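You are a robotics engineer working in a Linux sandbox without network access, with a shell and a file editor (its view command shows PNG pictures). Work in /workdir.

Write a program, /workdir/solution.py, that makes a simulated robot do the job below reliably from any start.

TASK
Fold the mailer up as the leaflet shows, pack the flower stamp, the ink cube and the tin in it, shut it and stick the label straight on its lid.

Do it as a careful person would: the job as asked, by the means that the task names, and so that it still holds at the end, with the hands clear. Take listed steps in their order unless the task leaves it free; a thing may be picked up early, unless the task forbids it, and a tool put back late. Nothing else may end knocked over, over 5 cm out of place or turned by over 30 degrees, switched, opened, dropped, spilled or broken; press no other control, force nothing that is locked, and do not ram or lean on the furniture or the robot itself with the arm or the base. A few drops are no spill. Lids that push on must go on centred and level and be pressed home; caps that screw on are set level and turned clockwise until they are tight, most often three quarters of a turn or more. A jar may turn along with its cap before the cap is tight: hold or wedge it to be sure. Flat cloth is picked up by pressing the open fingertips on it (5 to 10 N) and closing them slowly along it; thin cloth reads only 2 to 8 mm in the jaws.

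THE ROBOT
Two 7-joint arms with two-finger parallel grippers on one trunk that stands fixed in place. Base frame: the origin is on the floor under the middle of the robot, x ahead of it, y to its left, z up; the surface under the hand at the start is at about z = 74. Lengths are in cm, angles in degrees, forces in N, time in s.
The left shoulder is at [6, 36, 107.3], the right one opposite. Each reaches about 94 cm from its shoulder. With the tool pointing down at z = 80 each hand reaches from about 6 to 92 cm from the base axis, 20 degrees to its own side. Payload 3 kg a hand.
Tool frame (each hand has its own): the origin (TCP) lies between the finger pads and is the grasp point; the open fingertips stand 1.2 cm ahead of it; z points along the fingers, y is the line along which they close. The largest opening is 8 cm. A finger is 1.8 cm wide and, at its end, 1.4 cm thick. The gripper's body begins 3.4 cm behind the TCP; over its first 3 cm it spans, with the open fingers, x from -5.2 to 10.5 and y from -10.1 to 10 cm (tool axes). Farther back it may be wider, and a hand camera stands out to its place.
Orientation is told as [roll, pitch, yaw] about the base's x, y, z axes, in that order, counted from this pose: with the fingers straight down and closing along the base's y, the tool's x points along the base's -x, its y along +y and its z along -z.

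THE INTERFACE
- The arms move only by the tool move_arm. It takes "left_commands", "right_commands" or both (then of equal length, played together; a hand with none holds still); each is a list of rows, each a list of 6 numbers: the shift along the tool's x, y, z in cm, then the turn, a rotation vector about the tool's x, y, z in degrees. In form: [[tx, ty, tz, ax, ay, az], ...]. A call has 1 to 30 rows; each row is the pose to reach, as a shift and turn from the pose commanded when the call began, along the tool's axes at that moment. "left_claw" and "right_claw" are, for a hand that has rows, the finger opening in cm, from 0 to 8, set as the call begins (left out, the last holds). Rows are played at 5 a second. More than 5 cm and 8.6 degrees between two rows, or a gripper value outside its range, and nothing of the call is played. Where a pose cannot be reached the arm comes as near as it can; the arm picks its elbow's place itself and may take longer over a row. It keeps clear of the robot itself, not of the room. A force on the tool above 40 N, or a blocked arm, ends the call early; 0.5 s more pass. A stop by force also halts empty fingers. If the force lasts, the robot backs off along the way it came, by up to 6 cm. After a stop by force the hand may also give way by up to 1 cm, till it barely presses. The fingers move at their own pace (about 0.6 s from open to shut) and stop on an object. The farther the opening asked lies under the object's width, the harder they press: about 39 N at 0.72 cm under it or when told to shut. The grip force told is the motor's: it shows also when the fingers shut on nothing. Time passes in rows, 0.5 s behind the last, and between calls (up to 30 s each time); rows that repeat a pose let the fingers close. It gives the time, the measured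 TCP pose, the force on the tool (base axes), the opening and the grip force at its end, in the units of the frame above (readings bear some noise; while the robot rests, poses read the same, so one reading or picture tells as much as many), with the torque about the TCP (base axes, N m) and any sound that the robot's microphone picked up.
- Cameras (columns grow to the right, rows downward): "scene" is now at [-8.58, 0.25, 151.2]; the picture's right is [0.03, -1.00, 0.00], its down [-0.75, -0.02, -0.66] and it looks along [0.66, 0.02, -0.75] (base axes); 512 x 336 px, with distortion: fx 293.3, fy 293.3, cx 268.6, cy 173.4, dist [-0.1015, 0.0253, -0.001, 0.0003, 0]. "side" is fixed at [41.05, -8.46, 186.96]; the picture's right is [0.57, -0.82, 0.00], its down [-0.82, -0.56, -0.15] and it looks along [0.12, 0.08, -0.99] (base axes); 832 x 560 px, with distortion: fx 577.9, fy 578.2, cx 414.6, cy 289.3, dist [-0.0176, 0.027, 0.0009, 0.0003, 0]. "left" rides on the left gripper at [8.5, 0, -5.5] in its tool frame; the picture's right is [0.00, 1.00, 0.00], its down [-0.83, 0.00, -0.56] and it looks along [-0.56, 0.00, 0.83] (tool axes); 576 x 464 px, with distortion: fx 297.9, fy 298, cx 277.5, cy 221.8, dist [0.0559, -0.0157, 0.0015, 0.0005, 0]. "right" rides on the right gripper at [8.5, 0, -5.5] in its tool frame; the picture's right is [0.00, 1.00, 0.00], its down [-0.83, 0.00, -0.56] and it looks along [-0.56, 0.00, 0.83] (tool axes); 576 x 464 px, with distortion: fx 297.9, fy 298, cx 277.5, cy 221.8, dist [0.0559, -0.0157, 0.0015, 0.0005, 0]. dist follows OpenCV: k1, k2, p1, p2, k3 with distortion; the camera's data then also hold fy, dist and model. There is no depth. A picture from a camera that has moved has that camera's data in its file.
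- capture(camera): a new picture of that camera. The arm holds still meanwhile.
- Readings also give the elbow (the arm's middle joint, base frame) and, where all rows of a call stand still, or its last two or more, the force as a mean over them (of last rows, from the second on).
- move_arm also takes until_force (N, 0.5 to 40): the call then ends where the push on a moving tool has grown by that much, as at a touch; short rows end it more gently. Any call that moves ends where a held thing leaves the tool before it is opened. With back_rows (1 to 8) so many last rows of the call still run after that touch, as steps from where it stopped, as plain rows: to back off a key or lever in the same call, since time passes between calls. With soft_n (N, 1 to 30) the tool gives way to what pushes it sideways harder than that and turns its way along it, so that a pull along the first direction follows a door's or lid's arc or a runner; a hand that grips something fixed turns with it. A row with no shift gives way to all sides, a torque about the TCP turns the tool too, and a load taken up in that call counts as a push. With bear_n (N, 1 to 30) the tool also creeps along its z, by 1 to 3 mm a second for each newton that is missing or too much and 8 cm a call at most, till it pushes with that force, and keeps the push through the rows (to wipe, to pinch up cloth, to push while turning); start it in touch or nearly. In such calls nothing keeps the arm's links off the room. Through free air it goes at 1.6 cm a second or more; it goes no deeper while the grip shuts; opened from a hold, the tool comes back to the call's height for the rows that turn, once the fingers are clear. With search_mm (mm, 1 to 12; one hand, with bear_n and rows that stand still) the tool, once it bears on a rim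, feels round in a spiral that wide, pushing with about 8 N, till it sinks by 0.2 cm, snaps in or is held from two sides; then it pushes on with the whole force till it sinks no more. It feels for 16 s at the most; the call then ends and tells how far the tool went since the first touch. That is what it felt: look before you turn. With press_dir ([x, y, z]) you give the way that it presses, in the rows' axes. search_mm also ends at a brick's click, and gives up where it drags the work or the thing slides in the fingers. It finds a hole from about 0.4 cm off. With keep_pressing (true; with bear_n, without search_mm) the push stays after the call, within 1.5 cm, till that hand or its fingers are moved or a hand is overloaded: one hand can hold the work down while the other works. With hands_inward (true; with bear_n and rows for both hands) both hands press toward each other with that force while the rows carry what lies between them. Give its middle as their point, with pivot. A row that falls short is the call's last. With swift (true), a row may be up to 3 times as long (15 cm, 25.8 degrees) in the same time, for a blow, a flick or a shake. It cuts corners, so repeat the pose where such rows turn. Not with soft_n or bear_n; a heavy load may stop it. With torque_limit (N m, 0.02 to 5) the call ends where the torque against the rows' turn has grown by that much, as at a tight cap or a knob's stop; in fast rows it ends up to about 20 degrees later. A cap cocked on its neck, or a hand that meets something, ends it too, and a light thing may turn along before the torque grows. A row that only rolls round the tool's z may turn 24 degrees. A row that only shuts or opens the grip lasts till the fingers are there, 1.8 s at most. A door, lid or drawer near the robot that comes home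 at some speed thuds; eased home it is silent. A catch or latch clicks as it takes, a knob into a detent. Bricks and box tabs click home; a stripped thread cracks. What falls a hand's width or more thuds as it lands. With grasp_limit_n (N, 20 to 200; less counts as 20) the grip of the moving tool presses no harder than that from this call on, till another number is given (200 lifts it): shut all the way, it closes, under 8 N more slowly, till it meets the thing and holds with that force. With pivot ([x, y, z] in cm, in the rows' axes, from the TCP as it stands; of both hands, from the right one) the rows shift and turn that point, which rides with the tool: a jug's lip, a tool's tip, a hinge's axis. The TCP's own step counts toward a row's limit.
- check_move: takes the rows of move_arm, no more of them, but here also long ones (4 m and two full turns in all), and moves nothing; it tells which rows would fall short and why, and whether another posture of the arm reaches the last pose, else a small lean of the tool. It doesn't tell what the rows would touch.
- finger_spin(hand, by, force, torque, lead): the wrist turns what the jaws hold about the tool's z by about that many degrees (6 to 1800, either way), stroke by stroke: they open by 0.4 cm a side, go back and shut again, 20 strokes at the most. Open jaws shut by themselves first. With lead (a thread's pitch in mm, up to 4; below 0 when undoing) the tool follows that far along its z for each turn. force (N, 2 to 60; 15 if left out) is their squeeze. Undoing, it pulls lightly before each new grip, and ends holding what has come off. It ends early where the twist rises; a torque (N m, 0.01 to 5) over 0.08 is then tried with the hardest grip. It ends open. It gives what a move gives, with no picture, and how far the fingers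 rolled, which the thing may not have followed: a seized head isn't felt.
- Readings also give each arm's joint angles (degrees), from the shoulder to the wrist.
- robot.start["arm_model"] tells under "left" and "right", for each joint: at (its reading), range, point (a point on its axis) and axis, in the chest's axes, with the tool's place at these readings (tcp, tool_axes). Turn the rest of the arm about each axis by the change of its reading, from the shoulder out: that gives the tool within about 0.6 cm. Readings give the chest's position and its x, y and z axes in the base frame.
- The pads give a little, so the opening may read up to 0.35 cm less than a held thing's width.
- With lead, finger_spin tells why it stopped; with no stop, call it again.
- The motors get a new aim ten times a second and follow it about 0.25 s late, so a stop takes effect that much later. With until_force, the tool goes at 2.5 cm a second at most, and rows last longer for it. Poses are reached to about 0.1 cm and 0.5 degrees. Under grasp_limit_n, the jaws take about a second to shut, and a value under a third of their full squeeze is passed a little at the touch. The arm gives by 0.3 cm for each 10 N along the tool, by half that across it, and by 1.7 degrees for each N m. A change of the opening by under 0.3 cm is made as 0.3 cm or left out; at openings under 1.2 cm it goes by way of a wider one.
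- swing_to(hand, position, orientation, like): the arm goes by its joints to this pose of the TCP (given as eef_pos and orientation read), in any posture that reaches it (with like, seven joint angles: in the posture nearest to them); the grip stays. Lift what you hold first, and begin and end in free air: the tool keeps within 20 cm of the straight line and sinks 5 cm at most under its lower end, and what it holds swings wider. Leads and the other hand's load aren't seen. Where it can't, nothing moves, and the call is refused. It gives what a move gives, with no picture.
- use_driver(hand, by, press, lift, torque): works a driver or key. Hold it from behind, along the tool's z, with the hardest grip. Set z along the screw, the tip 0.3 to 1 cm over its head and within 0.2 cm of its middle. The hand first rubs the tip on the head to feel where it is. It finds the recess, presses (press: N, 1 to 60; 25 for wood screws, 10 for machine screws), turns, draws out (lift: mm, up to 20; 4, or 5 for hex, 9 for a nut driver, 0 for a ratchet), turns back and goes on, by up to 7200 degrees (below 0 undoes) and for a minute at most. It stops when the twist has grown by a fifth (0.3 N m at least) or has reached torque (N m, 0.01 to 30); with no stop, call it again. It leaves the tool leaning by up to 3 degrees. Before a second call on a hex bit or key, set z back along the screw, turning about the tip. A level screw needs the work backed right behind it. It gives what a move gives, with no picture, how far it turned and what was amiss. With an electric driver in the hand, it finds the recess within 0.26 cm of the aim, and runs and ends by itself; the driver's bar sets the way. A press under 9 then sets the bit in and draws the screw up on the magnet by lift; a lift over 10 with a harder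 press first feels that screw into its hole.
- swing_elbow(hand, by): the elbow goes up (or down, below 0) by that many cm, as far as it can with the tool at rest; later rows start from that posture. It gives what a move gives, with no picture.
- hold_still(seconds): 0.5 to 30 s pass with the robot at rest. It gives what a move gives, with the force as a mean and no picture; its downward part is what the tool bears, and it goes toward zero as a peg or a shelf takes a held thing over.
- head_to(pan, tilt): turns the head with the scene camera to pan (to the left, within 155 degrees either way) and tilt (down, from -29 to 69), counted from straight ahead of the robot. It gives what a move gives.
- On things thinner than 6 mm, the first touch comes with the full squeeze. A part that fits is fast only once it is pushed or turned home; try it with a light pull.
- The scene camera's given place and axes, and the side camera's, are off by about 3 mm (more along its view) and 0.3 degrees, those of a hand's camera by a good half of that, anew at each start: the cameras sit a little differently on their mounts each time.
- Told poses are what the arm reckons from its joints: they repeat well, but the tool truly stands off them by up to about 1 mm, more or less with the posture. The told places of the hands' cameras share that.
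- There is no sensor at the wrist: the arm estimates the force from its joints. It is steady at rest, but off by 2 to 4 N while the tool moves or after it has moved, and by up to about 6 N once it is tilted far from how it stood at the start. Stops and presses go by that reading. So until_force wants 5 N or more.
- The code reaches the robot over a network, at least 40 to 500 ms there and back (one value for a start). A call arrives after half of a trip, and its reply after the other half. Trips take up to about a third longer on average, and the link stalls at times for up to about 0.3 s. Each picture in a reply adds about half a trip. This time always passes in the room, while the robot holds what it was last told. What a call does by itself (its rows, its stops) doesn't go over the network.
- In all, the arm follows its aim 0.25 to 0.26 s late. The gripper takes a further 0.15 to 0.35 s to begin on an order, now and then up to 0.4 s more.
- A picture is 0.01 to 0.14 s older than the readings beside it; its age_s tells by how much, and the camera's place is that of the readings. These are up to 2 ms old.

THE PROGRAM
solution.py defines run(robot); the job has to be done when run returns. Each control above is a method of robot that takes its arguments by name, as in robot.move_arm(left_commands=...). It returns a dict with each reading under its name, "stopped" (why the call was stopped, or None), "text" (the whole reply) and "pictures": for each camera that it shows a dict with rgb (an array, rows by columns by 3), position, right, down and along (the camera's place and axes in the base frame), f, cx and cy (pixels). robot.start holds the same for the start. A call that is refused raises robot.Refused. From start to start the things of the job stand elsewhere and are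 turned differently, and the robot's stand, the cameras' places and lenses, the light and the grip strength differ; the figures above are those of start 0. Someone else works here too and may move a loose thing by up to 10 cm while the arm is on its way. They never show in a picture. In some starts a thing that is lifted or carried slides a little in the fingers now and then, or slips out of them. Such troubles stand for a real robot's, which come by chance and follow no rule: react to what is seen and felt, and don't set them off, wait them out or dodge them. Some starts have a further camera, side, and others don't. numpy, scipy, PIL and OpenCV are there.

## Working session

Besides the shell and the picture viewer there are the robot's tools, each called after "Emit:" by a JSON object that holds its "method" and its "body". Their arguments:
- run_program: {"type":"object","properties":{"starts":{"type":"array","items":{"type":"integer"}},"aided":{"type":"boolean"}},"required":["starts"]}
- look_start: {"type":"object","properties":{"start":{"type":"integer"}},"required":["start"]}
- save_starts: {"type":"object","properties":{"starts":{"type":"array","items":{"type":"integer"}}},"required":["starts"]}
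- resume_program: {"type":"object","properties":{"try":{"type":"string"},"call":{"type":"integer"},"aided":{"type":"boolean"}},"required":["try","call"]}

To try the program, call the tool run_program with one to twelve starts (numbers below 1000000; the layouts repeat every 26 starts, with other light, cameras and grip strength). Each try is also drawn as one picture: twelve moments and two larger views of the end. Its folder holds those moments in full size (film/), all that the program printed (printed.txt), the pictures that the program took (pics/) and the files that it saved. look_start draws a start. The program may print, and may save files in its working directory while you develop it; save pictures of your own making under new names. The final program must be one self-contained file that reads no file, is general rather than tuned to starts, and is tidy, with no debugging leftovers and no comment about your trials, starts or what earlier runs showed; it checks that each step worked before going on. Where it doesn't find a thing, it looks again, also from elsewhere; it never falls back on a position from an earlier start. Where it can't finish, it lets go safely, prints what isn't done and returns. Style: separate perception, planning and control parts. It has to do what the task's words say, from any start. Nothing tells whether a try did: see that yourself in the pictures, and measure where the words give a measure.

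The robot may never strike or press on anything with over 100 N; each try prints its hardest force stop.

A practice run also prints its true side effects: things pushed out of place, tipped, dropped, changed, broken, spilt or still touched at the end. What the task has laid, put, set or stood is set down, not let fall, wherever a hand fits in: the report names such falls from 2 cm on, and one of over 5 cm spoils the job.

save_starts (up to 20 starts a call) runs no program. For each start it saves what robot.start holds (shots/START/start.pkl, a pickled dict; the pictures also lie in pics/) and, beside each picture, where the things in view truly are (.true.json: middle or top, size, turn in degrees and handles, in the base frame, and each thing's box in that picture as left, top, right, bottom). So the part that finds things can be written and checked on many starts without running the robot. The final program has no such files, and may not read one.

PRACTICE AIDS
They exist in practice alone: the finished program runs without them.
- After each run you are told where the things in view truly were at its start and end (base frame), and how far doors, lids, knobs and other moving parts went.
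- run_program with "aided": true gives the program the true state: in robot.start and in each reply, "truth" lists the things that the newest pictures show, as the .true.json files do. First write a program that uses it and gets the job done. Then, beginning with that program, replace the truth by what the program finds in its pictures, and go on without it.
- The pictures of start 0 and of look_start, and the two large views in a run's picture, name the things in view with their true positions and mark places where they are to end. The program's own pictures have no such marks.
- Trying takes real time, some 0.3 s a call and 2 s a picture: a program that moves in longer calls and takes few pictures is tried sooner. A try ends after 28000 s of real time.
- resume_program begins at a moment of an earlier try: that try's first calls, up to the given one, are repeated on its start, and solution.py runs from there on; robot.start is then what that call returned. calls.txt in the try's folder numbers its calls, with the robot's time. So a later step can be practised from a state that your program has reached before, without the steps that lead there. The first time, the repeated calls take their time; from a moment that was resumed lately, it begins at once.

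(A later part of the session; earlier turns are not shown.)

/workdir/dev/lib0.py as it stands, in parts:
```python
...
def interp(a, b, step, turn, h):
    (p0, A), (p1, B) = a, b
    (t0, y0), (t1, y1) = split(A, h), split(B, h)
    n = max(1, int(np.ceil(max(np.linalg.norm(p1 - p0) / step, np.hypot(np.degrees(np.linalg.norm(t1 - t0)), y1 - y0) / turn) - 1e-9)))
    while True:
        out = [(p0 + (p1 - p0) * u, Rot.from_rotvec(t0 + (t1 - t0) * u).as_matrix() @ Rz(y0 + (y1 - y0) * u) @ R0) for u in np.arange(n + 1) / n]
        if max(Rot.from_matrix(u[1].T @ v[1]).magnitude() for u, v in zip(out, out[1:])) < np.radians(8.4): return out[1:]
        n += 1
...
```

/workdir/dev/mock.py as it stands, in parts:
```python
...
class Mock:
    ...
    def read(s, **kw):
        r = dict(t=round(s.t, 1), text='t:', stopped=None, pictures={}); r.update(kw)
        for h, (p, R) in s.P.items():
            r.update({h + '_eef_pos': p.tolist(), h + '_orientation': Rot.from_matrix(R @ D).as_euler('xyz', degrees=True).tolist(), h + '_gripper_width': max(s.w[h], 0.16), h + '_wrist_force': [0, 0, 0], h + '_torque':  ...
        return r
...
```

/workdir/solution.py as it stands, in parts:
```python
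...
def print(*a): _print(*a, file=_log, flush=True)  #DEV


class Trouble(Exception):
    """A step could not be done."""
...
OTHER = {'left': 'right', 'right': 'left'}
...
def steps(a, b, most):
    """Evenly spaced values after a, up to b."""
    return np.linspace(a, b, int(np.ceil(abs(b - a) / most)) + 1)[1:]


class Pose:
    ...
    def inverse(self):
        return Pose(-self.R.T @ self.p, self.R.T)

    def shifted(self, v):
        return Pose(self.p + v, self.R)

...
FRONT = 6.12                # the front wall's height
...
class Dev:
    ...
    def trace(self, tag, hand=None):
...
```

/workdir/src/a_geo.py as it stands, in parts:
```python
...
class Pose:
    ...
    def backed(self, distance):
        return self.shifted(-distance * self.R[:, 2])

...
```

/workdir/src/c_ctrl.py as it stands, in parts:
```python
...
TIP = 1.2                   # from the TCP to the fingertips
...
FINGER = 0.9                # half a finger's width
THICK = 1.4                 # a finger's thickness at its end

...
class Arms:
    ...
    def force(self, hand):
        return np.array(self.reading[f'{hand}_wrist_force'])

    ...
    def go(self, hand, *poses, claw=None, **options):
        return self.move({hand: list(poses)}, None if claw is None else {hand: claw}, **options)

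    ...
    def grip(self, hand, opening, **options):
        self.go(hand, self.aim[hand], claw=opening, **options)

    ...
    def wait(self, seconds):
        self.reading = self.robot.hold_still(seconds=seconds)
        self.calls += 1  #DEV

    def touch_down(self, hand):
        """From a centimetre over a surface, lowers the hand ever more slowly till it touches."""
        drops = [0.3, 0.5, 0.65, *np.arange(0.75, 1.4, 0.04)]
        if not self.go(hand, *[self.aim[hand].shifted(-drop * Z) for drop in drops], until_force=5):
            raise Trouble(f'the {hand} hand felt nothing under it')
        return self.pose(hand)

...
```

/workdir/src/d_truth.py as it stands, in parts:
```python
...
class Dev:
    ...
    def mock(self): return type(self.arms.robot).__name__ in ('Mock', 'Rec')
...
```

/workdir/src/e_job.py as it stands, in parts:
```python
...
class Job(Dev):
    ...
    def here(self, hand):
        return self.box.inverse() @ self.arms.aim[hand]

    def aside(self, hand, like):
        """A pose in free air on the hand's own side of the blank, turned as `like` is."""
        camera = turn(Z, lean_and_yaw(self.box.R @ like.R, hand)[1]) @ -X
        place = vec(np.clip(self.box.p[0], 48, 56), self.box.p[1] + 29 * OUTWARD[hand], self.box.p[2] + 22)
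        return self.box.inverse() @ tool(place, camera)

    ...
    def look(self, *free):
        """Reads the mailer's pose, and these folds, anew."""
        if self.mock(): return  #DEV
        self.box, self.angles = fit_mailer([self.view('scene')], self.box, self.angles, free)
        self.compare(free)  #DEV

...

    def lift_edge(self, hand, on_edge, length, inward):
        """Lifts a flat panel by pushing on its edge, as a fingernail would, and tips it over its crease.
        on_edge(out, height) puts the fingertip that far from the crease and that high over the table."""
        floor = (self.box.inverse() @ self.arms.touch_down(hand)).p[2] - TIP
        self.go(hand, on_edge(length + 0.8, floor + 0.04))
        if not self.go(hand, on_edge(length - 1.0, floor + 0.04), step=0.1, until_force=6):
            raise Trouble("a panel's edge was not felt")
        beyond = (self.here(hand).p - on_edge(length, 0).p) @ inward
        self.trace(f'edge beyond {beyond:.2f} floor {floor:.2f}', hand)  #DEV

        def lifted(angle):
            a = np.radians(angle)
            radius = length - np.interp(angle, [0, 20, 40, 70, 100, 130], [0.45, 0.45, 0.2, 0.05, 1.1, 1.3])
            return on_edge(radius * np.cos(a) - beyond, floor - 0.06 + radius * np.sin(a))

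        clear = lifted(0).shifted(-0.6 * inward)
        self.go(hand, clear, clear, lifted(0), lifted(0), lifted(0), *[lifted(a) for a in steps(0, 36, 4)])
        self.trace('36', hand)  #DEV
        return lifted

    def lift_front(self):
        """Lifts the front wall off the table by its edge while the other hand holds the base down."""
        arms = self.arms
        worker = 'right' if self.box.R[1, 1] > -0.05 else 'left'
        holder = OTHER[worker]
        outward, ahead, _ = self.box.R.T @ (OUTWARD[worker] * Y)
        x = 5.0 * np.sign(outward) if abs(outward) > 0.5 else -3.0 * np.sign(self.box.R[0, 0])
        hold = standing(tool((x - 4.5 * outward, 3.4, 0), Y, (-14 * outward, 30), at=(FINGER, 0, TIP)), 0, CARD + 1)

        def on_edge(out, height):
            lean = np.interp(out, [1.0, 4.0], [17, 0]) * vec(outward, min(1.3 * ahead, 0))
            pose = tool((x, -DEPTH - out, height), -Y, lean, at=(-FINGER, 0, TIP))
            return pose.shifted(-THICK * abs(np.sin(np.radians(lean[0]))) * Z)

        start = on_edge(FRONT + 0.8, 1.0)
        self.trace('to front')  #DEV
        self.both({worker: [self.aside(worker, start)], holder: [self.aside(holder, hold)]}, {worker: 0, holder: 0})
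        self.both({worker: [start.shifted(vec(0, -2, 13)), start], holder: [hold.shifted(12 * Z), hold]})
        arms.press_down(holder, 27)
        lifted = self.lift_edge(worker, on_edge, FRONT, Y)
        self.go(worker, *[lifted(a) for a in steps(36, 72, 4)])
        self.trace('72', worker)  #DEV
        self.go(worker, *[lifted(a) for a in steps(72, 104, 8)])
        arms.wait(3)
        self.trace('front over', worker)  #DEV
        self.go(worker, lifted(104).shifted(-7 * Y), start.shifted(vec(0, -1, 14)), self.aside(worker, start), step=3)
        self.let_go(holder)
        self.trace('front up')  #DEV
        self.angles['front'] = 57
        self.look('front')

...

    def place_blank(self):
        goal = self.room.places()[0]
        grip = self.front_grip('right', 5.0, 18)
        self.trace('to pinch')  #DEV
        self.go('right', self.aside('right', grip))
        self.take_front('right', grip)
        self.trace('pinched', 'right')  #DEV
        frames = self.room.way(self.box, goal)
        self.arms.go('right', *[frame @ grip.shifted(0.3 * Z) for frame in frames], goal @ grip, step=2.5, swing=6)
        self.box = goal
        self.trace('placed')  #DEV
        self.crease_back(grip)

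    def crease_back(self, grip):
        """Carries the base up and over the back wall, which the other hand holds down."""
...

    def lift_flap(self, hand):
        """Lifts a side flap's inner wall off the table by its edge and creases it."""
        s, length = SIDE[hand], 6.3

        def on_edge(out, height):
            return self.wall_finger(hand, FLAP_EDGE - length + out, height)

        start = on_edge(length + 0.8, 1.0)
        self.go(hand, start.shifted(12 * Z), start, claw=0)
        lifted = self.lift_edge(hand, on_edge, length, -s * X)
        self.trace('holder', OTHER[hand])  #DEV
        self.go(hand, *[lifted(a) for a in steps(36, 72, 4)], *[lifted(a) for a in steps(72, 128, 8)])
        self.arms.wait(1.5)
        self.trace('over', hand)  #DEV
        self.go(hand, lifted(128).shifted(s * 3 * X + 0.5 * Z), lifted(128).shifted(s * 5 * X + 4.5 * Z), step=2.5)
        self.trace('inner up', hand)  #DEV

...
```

```bash
cd /workdir && grep -h -E "edge beyond|36:" runs/04*/log.txt runs/05[01]*/log.txt | sed -E "s/  +/ /g; s/ q=.*//" | cut -c1-200 | tail -40; tail -5 runs/052_start0/calls.txt | cut -c1-400
```

```text
20 edge beyond 0.01 floor 0.03: (50.1,-3.6,0.1 -84 0) | r p=[ 5. -12.86 1.28] F=[-0.9 -0.2 -2.4] w=0.0
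24 36: (50.3,-3.6,0.1 -83 0) F=33 | r p=[ 5.02 -11.73 4.58] F=[ 2. -1.7 -0.7] w=0.0
218 edge beyond 0.17 floor 0.04: f~30 b~85 (44.8,-5.2,0.1 -89 0) Lbe=88 | l p=[-22.58 -1.02 1.31] F=[-2.4 -0.2 -0.4] w=0.0
221 36: f~30 b~85 (44.8,-5.2,0.1 -89 0) Lt=13 Li=22 Lbe=88 | l p=[-21.41 -1. 4.77] F=[-9.1 -2.9 3.6] w=0.0
355 edge beyond 0.15 floor 0.06: (43.1,1.9,0.1 -90 0) F=27 Lo=90 Lt=88 Li=91 Lbe=90 | r p=[22.6 -1. 1.23] F=[ 0.2 -0.4 -1.7] w=0.0
358 36: (43.1,2.1,0.1 -90 0) F=27 Lo=90 Lt=88 Li=91 Lbe=91 Rt=16 Ri=18 | r p=[21.3 -0.98 4.78] F=[ 3.2 -0.1 0.5] w=0.0
145 400.1 s move_arm
146 404.2 s move_arm
147 405.3 s move_arm
148 409.5 s move_arm
149 411.1 s move_arm
```

```bash
cd /workdir && cat dev/see.py dev/runmock.py dev/mock.py dev/layouts.py; cat dev/chk.py | head -60
```

```text
import sys, os, pickle, time; sys.path.insert(0,'/workdir/dev')
from layouts import layout
exec(''.join(open('/workdir/src/'+f).read() for f in ('a_geo.py','b_blank.py','bb_see.py','bc_plan.py')).replace("open('log.txt', 'w')","sys.stdout"))
def start(s): return pickle.load(open(f'/workdir/shots/{s}/start.pkl','rb'))
def err(p,t,period=360): return None if p is None or t is None else (p.p[:2]-t['centre'][:2]).round(2).tolist()+[round(float(wrapped(p.yaw-t['yaw'],0,period)),1)]
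import sys, os; sys.path.insert(0, '/workdir/dev'); os.chdir('/workdir/tmp')
from mock import Mock
from multiprocessing import Pool
def one(n):
    g = {}; exec(open('/workdir/solution.py').read().replace("open('log.txt', 'w')", "__import__('sys').stdout"), g)
    m = Mock(n); g['run'](m); return f"{n} ({m.T['mailer']['yaw']:.0f}) t={m.t:.0f} " + m.summary(float(os.environ.get('LIM', 2)))
if __name__ == '__main__':
    for r in Pool(2).imap(one, [int(a) for a in sys.argv[1:]] or range(26)): print(r)
"""kinematic stand-in for the robot: reach, arm against arm, hands against the room"""
import sys, os, numpy as np
sys.path.insert(0, '/workdir/dev')
from layouts import layout
from chk import Kin, hand_world, _S, cKDTree, Rot, poly_dist
import pickle
D = np.diag([-1., 1, -1])
def boxdist(P, t, top):
    a = np.radians(t['yaw']); q = (P[:, :2] - t['centre'][:2]) @ np.array([[np.cos(a), -np.sin(a)], [np.sin(a), np.cos(a)]])
    d = np.column_stack([np.abs(q) - np.array(t['size'][:2]) / 2, P[:, 2] - top])
    return np.linalg.norm(np.maximum(d, 0), axis=1) + np.minimum(d.max(1), 0)
class Mock:
    class Refused(Exception): pass
    def __init__(s, n):
        s.start = pickle.load(open(f'/workdir/shots/{n}/start.pkl', 'rb')); s.T = layout(n); s.t = 0; s.tag = ''; s.worst = {}; s.panels = None
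        s.K = {h: Kin(s.start['arm_model'][h]) for h in ('left', 'right')}; s.q = {h: s.K[h].at.copy() for h in s.K}
        s.P = {h: (np.array(s.start[h + '_eef_pos']), Rot.from_euler('xyz', s.start[h + '_orientation'], degrees=True).as_matrix() @ D) for h in s.K}
        s.w = {h: 8.0 for h in s.K}; s.cache = {}
    def note(s, what, v):
        k = (s.tag, what); s.worst[k] = min(s.worst.get(k, 1e9), v)
    def read(s, **kw):
        r = dict(t=round(s.t, 1), text='t:', stopped=None, pictures={}); r.update(kw)
        for h, (p, R) in s.P.items():
            r.update({h + '_eef_pos': p.tolist(), h + '_orientation': Rot.from_matrix(R @ D).as_euler('xyz', degrees=True).tolist(), h + '_gripper_width': max(s.w[h], 0.16), h + '_wrist_force': [0, 0, 0], h + '_torque': [0, 0, 0], h + '_finger_force': 25, h + '_joint angles': s.q[h].tolist()})
        return r
    def check(s, moved):
        for h in s.K:
            if h in moved or h not in s.cache:
                s.q[h], e = s.K[h].ik(*s.P[h], s.q[h], it=14)
                s.note(h[0] + '.reach', -e + 3 if e > 0.3 else 9); m = np.minimum(s.q[h] - s.K[h].rng[:, 0], s.K[h].rng[:, 1] - s.q[h]); s.note(f'{h[0]}.j{m.argmin() + 1}', m.min() / 2)
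                parts = hand_world(*s.P[h], round(s.w[h] * 2) / 2); A = np.vstack([v[::3] for v in parts.values()]); S = s.K[h].spheres(s.q[h]); s.cache[h] = (A, S, cKDTree(A))
                B = np.vstack([v for k, v in parts.items() if k != 'finger']); s.note(h[0] + '.table', B[:, 2].min() - 74 + 1); s.note(h[0] + '.tip', (parts['finger'][:, 2].min() - 74) * 10 + 3)
                for n, top in (('label feeder', 81.6), ('project board', 76.7)):
                    if n in s.T: s.note(h[0] + '.' + n.split()[1], min(boxdist(A, s.T[n], top).min(), (boxdist(S[:, :3], s.T[n], top) - S[:, 3]).min()))
        (A, S, TA), (B, U, TB) = s.cache['left'], s.cache['right']
        s.note('arms', min((np.linalg.norm(S[:, None, :3] - U[None, :, :3], axis=2) - S[:, None, 3] - U[None, :, 3]).min(), (TA.query(U[:, :3])[0] - U[:, 3]).min(), (TB.query(S[:, :3])[0] - S[:, 3]).min()))
        s.note('hands', TA.query(B, distance_upper_bound=4)[0].min() + 1)
    def move_arm(s, until_force=None, **kw):
        rows = {h: kw[h + '_commands'] for h in s.K if h + '_commands' in kw}; P0 = dict(s.P)
        for h in rows: s.w[h] = kw.get(h + '_claw', s.w[h])
        for n in ('tin', 'ink cube', 'flower stamp'):
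            if kw.get('left_claw') == 0 and np.linalg.norm(s.P['left'][0] - s.T[n]['centre']) < 1.5: s.w['left'] = s.T[n]['size'][0]
        for k in range(len(next(iter(rows.values())))):
            for h in rows:
                r = np.array(rows[h][k]); p, R = P0[h]; new = (p + R @ r[:3], R @ Rot.from_rotvec(r[3:], degrees=True).as_matrix())
                assert np.linalg.norm(new[0] - s.P[h][0]) <= 5 and np.degrees(Rot.from_matrix(new[1].T @ s.P[h][1]).magnitude()) <= 8.6, (s.tag, 'row too long')
                s.P[h] = new; low = hand_world(*new, round(s.w[h] * 2) / 2)['finger'][:, 2].min()
                if until_force and low < 74.05:
                    s.P[h] = (new[0] + [0, 0, 74.05 - low], new[1]); s.check(rows); s.t += 1
                    return s.read(stopped='touch', text='t: as was asked')
            s.t += 0.2; s.check(rows)
        s.t += 0.7
        return s.read(stopped='touch', text='t: as was asked') if until_force and until_force < 9 else s.read()
    def swing_to(s, hand, position, orientation, like):
        s.P[hand] = (np.array(position), Rot.from_euler('xyz', orientation, degrees=True).as_matrix() @ D); q = np.array(like, float)
        s.K[hand].home = q; s.q[hand], e = s.K[hand].ik(*s.P[hand], q); s.t += 4; s.check([hand])
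        return s.read()
    def hold_still(s, seconds): s.t += seconds + 0.2; return s.read()
    def summary(s, lim=2.0):
        return '; '.join(f'{t}:{w} {v:.1f}' for (t, w), v in s.worst.items() if v < lim and 'tip' not in w and not ('board' in w and t in ('hover', 'gripped')) and not ('feeder' in w and t in ('swung', 'at label', 'pinched') and v > 0.5))
import json,glob,numpy as np,pickle
def layout(s):
    T={}
    for f in glob.glob(f'/workdir/shots/{s}/pics/*.true.json'):
        for t in json.load(open(f))['things']: T[t['name']]=t
    if 'label feeder' not in T and 'label' in T:
        l=T['label']; a=np.radians(l['yaw']+90); T['label feeder']=dict(centre=[l['centre'][0]+4.25*np.cos(a),l['centre'][1]+4.25*np.sin(a),77.75],yaw=l['yaw'],size=[12,11.8,7.5])
    if 'project board' not in T and 'ink cube' in T and 'tin' in T:
        T['project board']=dict(centre=[*T['ink cube']['centre'][:2],74.45],yaw=T['tin']['yaw'],size=[10,25,0.9])
    return T
"""offline checker: hand / arm geometry against the mailer"""
import itertools, pickle, os
import numpy as np, cv2
from scipy.spatial.transform import Rotation as Rot
from scipy.spatial import cKDTree
def _boxpts(x, y, z, d=0.4):
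    g = [np.linspace(a, b, max(2, int(abs(b - a) / d) + 2)) for a, b in (x, y, z)]
    P = np.array(np.meshgrid(*g, indexing='ij')).reshape(3, -1).T
    on = np.zeros(len(P), bool)
    for k, (a, b) in enumerate((x, y, z)): on |= (P[:, k] == a) | (P[:, k] == b)
    return P[on]
def hand_parts(w):
    F = []
    for s in (1, -1):
        p = _boxpts((-.9, .9), (0, 1), (-3.4, 1.2), 0.2); p[:, 1] *= np.interp(p[:, 2], [-3.4, -2.2, -0.3, 1.2], [2.6, 2.6, 1.5, 1.4]); p[:, 0] *= np.interp(p[:, 2], [-3.4, -0.3, 1.2], [1.17, 1.0, 1.0]); p[:, 1] = s * (p[:, 1] + w / 2); F.append(p)
    B = _boxpts((-1, 1), (-10.1, 10.1), (-10.5, -3.4), 0.2); B[:, 0] *= np.interp(abs(B[:, 1]), [0, 3, 10.1], [3.15, 3.1, 2.1]) * np.interp(B[:, 2], [-7, -3.4], [1, 0.7])
    C = _boxpts((-1.1, 1.1), (-1.8, 1.8), (-1.1, 1.1)) @ Rot.from_euler('y', -34, degrees=True).as_matrix().T + [9.3, 0, -6.7]
    C = np.vstack([C, np.linspace([3, 0, -9.6], [8.5, 0, -7.3], 10)])
    a = np.linspace(0, 6.28, 40); FL = np.array([[4.5 * np.cos(t), 4.5 * np.sin(t), z] for t in a for z in np.arange(-26, -10.5, 0.7)])
    return dict(finger=np.vstack(F), body=B[::3], block=_boxpts((-5.2, -3), (-2.2, 2.2), (-7.9, -3.8)), cam=C, flange=FL, plug=_boxpts((-1, 1), (-10, -4), (-12.6, -10.5)))
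_HP = {}
def hand_world(p, R, w):
    if w not in _HP: _HP[w] = hand_parts(w)
    return {k: v @ R.T + p for k, v in _HP[w].items()}
def poly_dist(P, poly):
    o = poly[0]; n = np.cross(poly[1] - o, poly[-1] - o); n /= np.linalg.norm(n); u = (poly[1] - o) / np.linalg.norm(poly[1] - o); v = np.cross(n, u)
    q = np.column_stack([(P - o) @ u, (P - o) @ v]); h = (P - o) @ n; V = np.column_stack([(poly - o) @ u, (poly - o) @ v])
    d = np.full(len(P), 1e9); inside = np.zeros(len(P), bool)
    for a, b in zip(V, np.roll(V, -1, 0)):
        t = np.clip((q - a) @ (b - a) / ((b - a) @ (b - a)), 0, 1); d = np.minimum(d, np.linalg.norm(q - a - t[:, None] * (b - a), axis=1))
        with np.errstate(all='ignore'): inside ^= ((a[1] > q[:, 1]) != (b[1] > q[:, 1])) & (q[:, 0] < (b[0] - a[0]) * (q[:, 1] - a[1]) / (b[1] - a[1]) + a[0])
    d[inside] = 0
    return np.hypot(d, h).min() - 0.075
class Kin:
    def __init__(s, m):
        s.at = np.array(m['at']); s.rng = np.array(m['range']); s.pt = np.array(m['point']) + [0, 0, 107.3]; s.ax = np.array(m['axis']); s.ax /= np.linalg.norm(s.ax, axis=1)[:, None]
        s.side = -np.sign(s.pt[0][1]) * np.sign(s.ax[5][1]); s.tcp = np.array(m['tcp']) + [0, 0, 107.3]; s.R = np.array(m['tool_axes']).T
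    def fk(s, q):
        R = np.eye(3); t = np.zeros(3); pts = []; axs = []
        for p, a, d in zip(s.pt, s.ax, np.radians(q - s.at)):
            pts.append(R @ p + t); axs.append(R @ a)
            K = np.array([[0, -a[2], a[1]], [a[2], 0, -a[0]], [-a[1], a[0], 0]]); r = np.eye(3) + np.sin(d) * K + (1 - np.cos(d)) * K @ K
            t = R @ (p - r @ p) + t; R = R @ r
        return R @ s.tcp + t, R @ s.R, np.array(pts), np.array(axs)
    def ik(s, p, R, q, it=60):
        q = np.array(q, float); mid = getattr(s, 'home', np.array([0, 0, 0, 110, 0, 70, -45.])); wt = np.array([.3, .3, 1, .3, .5, .5, .05])
        for i in range(it):
            p0, R0_, pts, axs = s.fk(q)
            e = np.r_[p - p0, 30 * Rot.from_matrix(R @ R0_.T).as_rotvec()]
            J = np.vstack([np.cross(axs, p0 - pts).T, 30 * axs.T]); Ji = J.T @ np.linalg.inv(J @ J.T + 2 * np.eye(6))
            n = np.linalg.norm(e); dq = Ji @ (e * min(1, 8 / (n + 1e-9)))
            if i < it - 8: dq += (np.eye(7) - Ji @ J) @ (np.radians(mid - q) * wt * 0.3)
            q = np.clip(q + np.degrees(dq), s.rng[:, 0], s.rng[:, 1])
        return q, n
    def spheres(s, q):
        p, R, pts, axs = s.fk(q); top = p - R[:, 2] * 20.7
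        seg = [(pts[1], pts[2], 7), (pts[2], pts[3], 7), (pts[3], pts[4], 6.5), (pts[4], top, 5.5), (pts[4], pts[4] + axs[5] * s.side * 8, 5), (pts[4] + axs[5] * s.side * 8, pts[4] + axs[5] * s.side * 8 + (pts[3] - pts[4]) * 0.4, 3.5)]
        return np.vstack([np.column_stack([np.linspace(a, b, 12), np.full(12, r)]) for a, b, r in seg])
_S = pickle.load(open('/workdir/shots/4/start.pkl', 'rb'))
KIN = {h: Kin(_S['arm_model'][h]) for h in ('left', 'right')}
```

```bash
cd /workdir && cp -r src tmp/src_052 && python3 - <<'E'
import re
p='src/e_job.py'; s=open(p).read()
a=s.index('    def lift_edge('); b=s.index('    def lift_front(')
s=s[:a]+'''    def lift_edge(self, hand, on_edge, length, inward, push, last):
        """Lifts a flat panel by pushing on its edge, as a fingernail would. Then gets behind it and folds it by `last`.
        on_edge(out, height) puts the fingertip that far from the crease and that high over the table."""
        arms = self.arms
        floor = (self.box.inverse() @ arms.touch_down(hand)).p[2] - TIP
        self.go(hand, on_edge(length + 0.8, floor + 0.04))
        if not self.go(hand, on_edge(length - 1.0, floor + 0.04), step=0.1, until_force=6):
            raise Trouble("a panel's edge was not felt")
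        beyond = (self.here(hand).p - on_edge(length, 0).p) @ inward
        self.trace(f'edge beyond {beyond:.2f} floor {floor:.2f}', hand)  #DEV

        def on_arc(angle, radius, under=0.0):
            a = np.radians(angle)
            return on_edge(radius * np.cos(a) - beyond, floor - 0.06 + radius * np.sin(a) - under)

        def pushing():
            return -arms.force(hand) @ self.box.R @ inward

        self.go(hand, *[on_arc(0, length + 0.3)] * 3)
        idle, squeeze = pushing(), 0.15
        for _ in range(5):
            self.go(hand, *[on_arc(0, length - squeeze)] * 3)
            lacking = push - (pushing() - idle)
            print(f'   squeeze {squeeze:.2f} push {pushing() - idle:.1f} idle {idle:.1f}')  #DEV
            if lacking < 3:
                break
            squeeze += min(lacking * GIVE, 0.2)
        way = [on_arc(a, length - squeeze * np.interp(a, [20, 40, 65], [1, 0.6, 0.3])) for a in steps(0, 64, 4)]
        self.go(hand, *way[:9])
        self.trace('36', hand)  #DEV
        self.go(hand, *way[9:], *[way[-1]] * 5)
        self.trace('64', hand)  #DEV
        self.go(hand, on_arc(62, length + 1), on_arc(35, length + 1.5), on_arc(15, length + 1.2), on_arc(15, length + 0.7, 0.9), step=1.5)
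        self.trace('behind', hand)  #DEV
        way = [on_arc(a, np.interp(a, [70, 100], [length, length - 1.2]), np.interp(a, [15, 25, 70, 100], [0.9, 1.2, 1.2, 0]))
               for a in steps(10, last, 7)]
        self.go(hand, *way[:9], step=1.5)
        self.trace('70', hand)  #DEV
        self.go(hand, *way[9:], step=1.5)

'''+s[b:]
s=s.replace('''    def lift_front(self):''','''    def lift_front(self, push=24):''')
s=s.replace('''        lifted = self.lift_edge(worker, on_edge, FRONT, Y)
        self.go(worker, *[lifted(a) for a in steps(36, 72, 4)])
        self.trace('72', worker)  #DEV
        self.go(worker, *[lifted(a) for a in steps(72, 104, 8)])
        arms.wait(3)
        self.trace('front over', worker)  #DEV
        self.go(worker, lifted(104).shifted(-7 * Y), start''','''        self.lift_edge(worker, on_edge, FRONT, Y, push, 104)
        arms.wait(3)
        self.trace('front over', worker)  #DEV
        self.go(worker, self.here(worker).shifted(-7 * Y), start''')
s=s.replace('''    def lift_flap(self, hand):''','''    def lift_flap(self, hand, push=24):''')
s=s.replace('''        lifted = self.lift_edge(hand, on_edge, length, -s * X)
        self.trace('holder', OTHER[hand])  #DEV
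        self.go(hand, *[lifted(a) for a in steps(36, 72, 4)], *[lifted(a) for a in steps(72, 128, 8)])
        self.arms.wait(1.5)
        self.trace('over', hand)  #DEV
        self.go(hand, lifted(128).shifted(s * 3 * X + 0.5 * Z), lifted(128).shifted(s * 5 * X + 4.5 * Z), step=2.5)''','''        self.lift_edge(hand, on_edge, length, -s * X, push, 128)
        self.arms.wait(1.5)
        self.trace('over', hand)  #DEV
        over = self.here(hand)
        self.go(hand, over.shifted(s * 3 * X + 0.5 * Z), over.shifted(s * 5 * X + 4.5 * Z), step=2.5)''')
open(p,'w').write(s)
p='src/c_ctrl.py'; s=open(p).read()
s=s.replace('''THICK = 1.4  ''','''GIVE = 0.015                # how far the arm gives across the tool, for each newton
THICK = 1.4  ''')
open(p,'w').write(s)
E
./build survey lift_front @0,1,7,14 '!job.dummy=1' && tail -3 solution.py | cut -c1-300
./build survey "lift_front(24)" @2,3,4,5 survey "lift_front(18)" @8,10,12,13 survey "lift_front(29)"; OMP_NUM_THREADS=1 python3 dev/runmock.py 0 2 | tail -8
```

```text
    job.mock() or print('== end call', job.arms.calls)
STAGES = {None: ['survey', 'lift_front'], 0: ['!job.dummy=1'], 1: ['!job.dummy=1'], 7: ['!job.dummy=1'], 14: ['!job.dummy=1']}
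CENTRES = {0: [57.5, -1.6, -125.0], 1: [60.8, -3.3, -19.0], 7: [40.9, 0.2, -105.0], 14: [44.8, -5.2, -59.0]}
   squeeze 0.55 push 0.0 idle 0.0
   squeeze 0.55 push 0.0 idle 0.0
   squeeze 0.75 push 0.0 idle 0.0
   squeeze 0.75 push 0.0 idle 0.0
   squeeze 0.95 push 0.0 idle 0.0
   squeeze 0.95 push 0.0 idle 0.0
0 (-125) t=51 
2 (-80) t=52 to front:l.table 2.0
```

```bash
cd /workdir && python3 - <<'E'
p='src/e_job.py'; s=open(p).read()
s=s.replace('''            print(f'   squeeze {squeeze''','''            if self.mock(): squeeze = 0.4; break  #DEV
            print(f'   squeeze {squeeze''')
s=s.replace('''        self.trace('placed')  #DEV
        self.crease_back(grip)
''','''        self.trace('placed')  #DEV
        if not crease: self.go('right', *[grip] * 3, claw=7); self.go('right', grip.backed(9), self.aside('right', grip)); self.angles['front'] = 55; return self.look('front')  #DEV
        self.crease_back(grip)
''')
s=s.replace('def place_blank(self):','def place_blank(self, crease=True):')
open(p,'w').write(s)
E
t() { echo "survey lift_front($1) place_blank(False) hold_flap('right') lift_flap('left',$1)"; }
./build $(t 24) @2,3,4,5 $(t 18) @8,10,25,13 $(t 29); OMP_NUM_THREADS=1 LIM=0.75 python3 dev/runmock.py 0 2 | tail -8
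```

```text
0 (-125) t=98 
2 (-80) t=102 
```

Emit:
{"method": "run_program", "body": {"starts": [0,1,7,14,2,3,4,5,8,10,25,13], "aided": true}}

```text
start 0: the program ran to its end; ended at 33 s after 15 calls; force stops 1, the hardest at 40 N; side effects: kit box is still touched; picture: runs/053_start0/film.png
truly, at the start (base frame, cm): mailer middle [57.5, -1.6, 74.1], turned -125.0 degrees; flower stamp middle [47.2, 45.4, 75.8], turned 29.0 degrees; mailer inside top [57.8, -1.8, 74.2], turned -125.0 degrees; ink cube middle [50.6, 37.9, 75.8], turned 19.0 degrees; tin middle [54.1, 30.3, 75.7], turned 25.0 degrees; label middle [63.3, -33.8, 81.5], turned -69.0 degrees; mailer right outer wall middle [50.8, -11.2, 74.1], turned to -0.0 degrees (shut 90.0, open 0.0); mailer right back ear middle [58.5, -15.6, 74.1], turned to 0.0 degrees (shut 90.0, open 0.0); mailer right wall top middle [48.9, -13.9, 74.1], turned to 0.0 degrees (shut 90.0, open 0.0); mailer right inner wall middle [47.1, -16.6, 74.1], turned to 0.0 degrees (shut 90.0, open 0.0); mailer back wall middle [64.9, -6.7, 74.1], turned to -0.0 degrees (shut 90.0, open 0.0); mailer right front ear middle [44.0, -5.6, 74.1], turned to -0.0 degrees (shut 90.0, open 0.0); mailer right lid wing middle [66.5, -20.1, 74.1], turned to 0.0 degrees (shut 90.0, open 0.0); project board middle [50.6, 37.9, 74.4], turned 25.0 degrees; mailer front wall middle [50.2, 3.5, 74.1], turned to 0.0 degrees (shut 90.0, open 0.0); mailer lid middle [72.1, -11.7, 74.1], turned to 0.0 degrees (shut 90.0, open 0.0)
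truly, at the end (base frame, cm): mailer middle [57.6, -1.6, 74.1], turned -125.0 degrees; flower stamp middle [47.2, 45.4, 75.8], turned 29.0 degrees; mailer inside top [57.9, -1.8, 74.2], turned -125.0 degrees; ink cube middle [50.6, 37.9, 75.8], turned 19.0 degrees; tin middle [54.1, 30.3, 75.7], turned 25.0 degrees; label middle [63.3, -33.8, 81.5], turned -69.0 degrees; mailer back wall middle [64.9, -6.7, 74.1], turned to 0.0 degrees (shut 90.0, open 0.0); mailer front wall middle [50.3, 3.5, 74.1], turned to 0.0 degrees (shut 90.0, open 0.0); mailer left front ear middle [56.6, 12.4, 74.1], turned to 0.0 degrees (shut 90.0, open 0.0); mailer left outer wall middle [64.3, 8.0, 74.1], turned to 0.0 degrees (shut 90.0, open 0.0); mailer left back ear middle [71.0, 2.3, 74.1], turned to 0.0 degrees (shut 90.0, open 0.0); mailer right back ear middle [58.5, -15.6, 74.1], turned to 0.0 degrees (shut 90.0, open 0.0); mailer right outer wall middle [50.9, -11.2, 74.1], turned to 0.0 degrees (shut 90.0, open 0.0); mailer lid middle [72.2, -11.8, 74.1], turned to -0.0 degrees (shut 90.0, open 0.0); mailer left wall top middle [66.2, 10.7, 74.1], turned to -0.0 degrees (shut 90.0, open 0.0); mailer right front ear middle [44.1, -5.6, 74.1], turned to 0.0 degrees (shut 90.0, open 0.0)
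truly, parts that move: mailer right outer wall turns from 90 (shut) to 0 (open) degrees: -0 at the start, -0 to -0 on the way, 0 at the end; mailer right back ear turns from 90 (shut) to 0 (open) degrees: 0 at the start, 0 to 0 on the way, 0 at the end; mailer right wall top turns from 90 (shut) to 0 (open) degrees: 0 at the start, 0 to 0 on the way, -0 at the end; mailer right inner wall turns from 90 (shut) to 0 (open) degrees: 0 at the start, 0 to 0 on the way, 0 at the end; mailer back wall turns from 90 (shut) to 0 (open) degrees: -0 at the start, -0 to -0 on the way, 0 at the end; mailer right front ear turns from 90 (shut) to 0 (open) degrees: -0 at the start, -0 to -0 on the way, 0 at the end; mailer right lid wing turns from 90 (shut) to 0 (open) degrees: 0 at the start, 0 to 0 on the way, 0 at the end; mailer front wall turns from 90 (shut) to 0 (open) degrees: 0 at the start, 0 to 0 on the way, 0 at the end

start 1: the program ran to its end; ended at 68 s after 32 calls; force stops 1, the hardest at 40 N; side effects: kit label feed is still touched; picture: runs/053_start1/film.png
truly, at the start (base frame, cm): mailer middle [60.8, -3.3, 74.1], turned -19.0 degrees; flower stamp middle [55.2, 48.7, 75.8], turned 38.0 degrees; mailer inside top [60.9, -2.9, 74.2], turned -19.0 degrees; ink cube middle [59.9, 41.8, 75.8], turned 28.0 degrees; tin middle [64.6, 35.0, 75.7], turned 34.0 degrees; label middle [59.7, -28.0, 81.5], turned -90.0 degrees; label feeder middle [64.0, -28.0, 77.7], turned -90.0 degrees; mailer front wall middle [57.9, -11.7, 74.1], turned to 0.0 degrees (shut 90.0, open 0.0); mailer right front ear middle [68.3, -15.1, 74.1], turned to -0.0 degrees (shut 90.0, open 0.0); project board middle [59.9, 41.8, 74.4], turned 34.0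 degrees; mailer left lid wing middle [57.0, 16.9, 74.1], turned to 0.0 degrees (shut 90.0, open 0.0); mailer left front ear middle [47.6, -8.1, 74.1], turned to -0.0 degrees (shut 90.0, open 0.0); mailer right outer wall middle [71.9, -7.0, 74.1], turned to -0.0 degrees (shut 90.0, open 0.0); mailer right wall top middle [75.0, -8.1, 74.1], turned to 0.0 degrees (shut 90.0, open 0.0); mailer left outer wall middle [49.7, 0.5, 74.1], turned to -0.0 degrees (shut 90.0, open 0.0); mailer right inner wall middle [78.1, -9.1, 74.1], turned to 0.0 degrees (shut 90.0, open 0.0)
truly, at the end (base frame, cm): mailer middle [61.0, -3.1, 74.1], turned -19.0 degrees; flower stamp middle [55.2, 48.7, 75.8], turned 38.0 degrees; mailer inside top [61.1, -2.7, 74.2], turned -19.0 degrees; ink cube middle [59.9, 41.8, 75.8], turned 28.0 degrees; tin middle [64.6, 35.0, 75.7], turned 34.0 degrees; label middle [59.7, -28.0, 81.5], turned -90.0 degrees; mailer front wall middle [58.6, -10.3, 76.6], turned to 56.0 degrees (shut 90.0, open 0.0); mailer right front ear middle [68.9, -13.7, 76.5], turned to -0.0 degrees (shut 90.0, open 0.0); mailer right outer wall middle [72.1, -6.9, 74.1], turned to 0.0 degrees (shut 90.0, open 0.0); mailer right wall top middle [75.2, -8.0, 74.1], turned to 0.0 degrees (shut 90.0, open 0.0); label feeder middle [64.0, -28.0, 77.7], turned -90.0 degrees; mailer left front ear middle [48.2, -6.7, 76.5], turned to 0.0 degrees (shut 90.0, open 0.0); mailer right inner wall middle [78.3, -9.0, 74.1], turned to 0.0 degrees (shut 90.0, open 0.0); mailer back wall middle [63.9, 5.4, 74.1], turned to 0.0 degrees (shut 90.0, open 0.0); mailer right back ear middle [74.2, 1.7, 74.1], turned to 0.0 degrees (shut 90.0, open 0.0); mailer left outer wall middle [49.9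, 0.7, 74.1], turned to 0.0 degrees (shut 90.0, open 0.0)
truly, parts that move: mailer front wall turns from 90 (shut) to 0 (open) degrees: 0 at the start, 0 to 101.1 on the way, 56 at the end; mailer right front ear turns from 90 (shut) to 0 (open) degrees: -0 at the start, -0 to -0 on the way, -0 at the end; mailer left lid wing turns from 90 (shut) to 0 (open) degrees: 0 at the start, 0 to 0 on the way, 0 at the end; mailer left front ear turns from 90 (shut) to 0 (open) degrees: -0 at the start, -0 to -0 on the way, 0 at the end; mailer right outer wall turns from 90 (shut) to 0 (open) degrees: -0 at the start, -0 to -0 on the way, 0 at the end; mailer right wall top turns from 90 (shut) to 0 (open) degrees: 0 at the start, 0 to 0 on the way, 0 at the end; mailer left outer wall turns from 90 (shut) to 0 (open) degrees: -0 at the start, -0 to -0 on the way, 0 at the end; mailer right inner wall turns from 90 (shut) to 0 (open) degrees: 0 at the start, 0 to 0 on the way, 0 at the end

start 7: the program ran to its end; ended at 28 s after 15 calls; force stops 1, the hardest at 40 N; side effects: kit box is still touched; picture: runs/053_start7/film.png
truly, at the start (base frame, cm): mailer middle [40.9, 0.2, 74.1], turned -105.0 degrees; flower stamp middle [42.4, 42.5, 75.8], turned 46.0 degrees; mailer inside top [41.3, 0.1, 74.2], turned -105.0 degrees; ink cube middle [48.0, 36.3, 75.8], turned 36.0 degrees; tin middle [53.5, 30.1, 75.7], turned 42.0 degrees; label middle [47.6, -30.3, 81.5], turned -107.0 degrees; mailer back wall middle [49.6, -2.1, 74.1], turned to -0.0 degrees (shut 90.0, open 0.0); project board middle [48.0, 36.3, 74.4], turned 42.0 degrees; mailer right back ear middle [46.6, -12.7, 74.1], turned to 0.0 degrees (shut 90.0, open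 0.0); mailer lid middle [58.1, -4.5, 74.1], turned to 0.0 degrees (shut 90.0, open 0.0); mailer right lid wing middle [55.6, -14.2, 74.1], turned to 0.0 degrees (shut 90.0, open 0.0); mailer right outer wall middle [37.9, -11.1, 74.1], turned to -0.0 degrees (shut 90.0, open 0.0); mailer left back ear middle [52.3, 8.5, 74.1], turned to 0.0 degrees (shut 90.0, open 0.0); mailer right wall top middle [37.0, -14.3, 74.1], turned to 0.0 degrees (shut 90.0, open 0.0); mailer left lid wing middle [60.9, 5.2, 74.1], turned to 0.0 degrees (shut 90.0, open 0.0); mailer left outer wall middle [44.0, 11.5, 74.1], turned to -0.0 degrees (shut 90.0, open 0.0)
truly, at the end (base frame, cm): mailer middle [41.0, 0.2, 74.1], turned -105.0 degrees; flower stamp middle [42.4, 42.5, 75.8], turned 46.0 degrees; mailer inside top [41.4, 0.1, 74.2], turned -105.0 degrees; ink cube middle [48.0, 36.3, 75.8], turned 36.0 degrees; tin middle [53.5, 30.1, 75.7], turned 42.0 degrees; label middle [47.6, -30.3, 81.5], turned -107.0 degrees; mailer back wall middle [49.6, -2.2, 74.1], turned to 0.0 degrees (shut 90.0, open 0.0); mailer front wall middle [32.4, 2.5, 74.1], turned to 0.0 degrees (shut 90.0, open 0.0); mailer left front ear middle [35.4, 13.0, 74.1], turned to 0.0 degrees (shut 90.0, open 0.0); mailer left outer wall middle [44.1, 11.5, 74.1], turned to 0.0 degrees (shut 90.0, open 0.0); mailer left back ear middle [52.4, 8.4, 74.1], turned to 0.0 degrees (shut 90.0, open 0.0); mailer right outer wall middle [37.9, -11.1, 74.1], turned to 0.0 degrees (shut 90.0, open 0.0); mailer right back ear middle [46.6, -12.7, 74.1], turned to 0.0 degrees (shut 90.0, open 0.0); mailer lid middle [58.2, -4.5, 74.1], turned to -0.0 degrees (shut 90.0, open 0.0); mailer left wall top middle [44.9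, 14.7, 74.1], turned to -0.0 degrees (shut 90.0, open 0.0); mailer right wall top middle [37.1, -14.3, 74.1], turned to -0.0 degrees (shut 90.0, open 0.0)
truly, parts that move: mailer back wall turns from 90 (shut) to 0 (open) degrees: -0 at the start, -0 to -0 on the way, 0 at the end; mailer right back ear turns from 90 (shut) to 0 (open) degrees: 0 at the start, 0 to 0 on the way, 0 at the end; mailer lid turns from 90 (shut) to 0 (open) degrees: 0 at the start, 0 to 0 on the way, -0 at the end; mailer right lid wing turns from 90 (shut) to 0 (open) degrees: 0 at the start, 0 to 0 on the way, 0 at the end; mailer right outer wall turns from 90 (shut) to 0 (open) degrees: -0 at the start, -0 to -0 on the way, 0 at the end; mailer left back ear turns from 90 (shut) to 0 (open) degrees: 0 at the start, 0 to 0 on the way, 0 at the end; mailer right wall top turns from 90 (shut) to 0 (open) degrees: 0 at the start, 0 to 0 on the way, -0 at the end; mailer left lid wing turns from 90 (shut) to 0 (open) degrees: 0 at the start, 0 to 0 on the way, 0 at the end

start 14: the program ran to its end; ended at 26 s after 15 calls; force stops 1, the hardest at 40 N; side effects: kit box is still touched; picture: runs/053_start14/film.png
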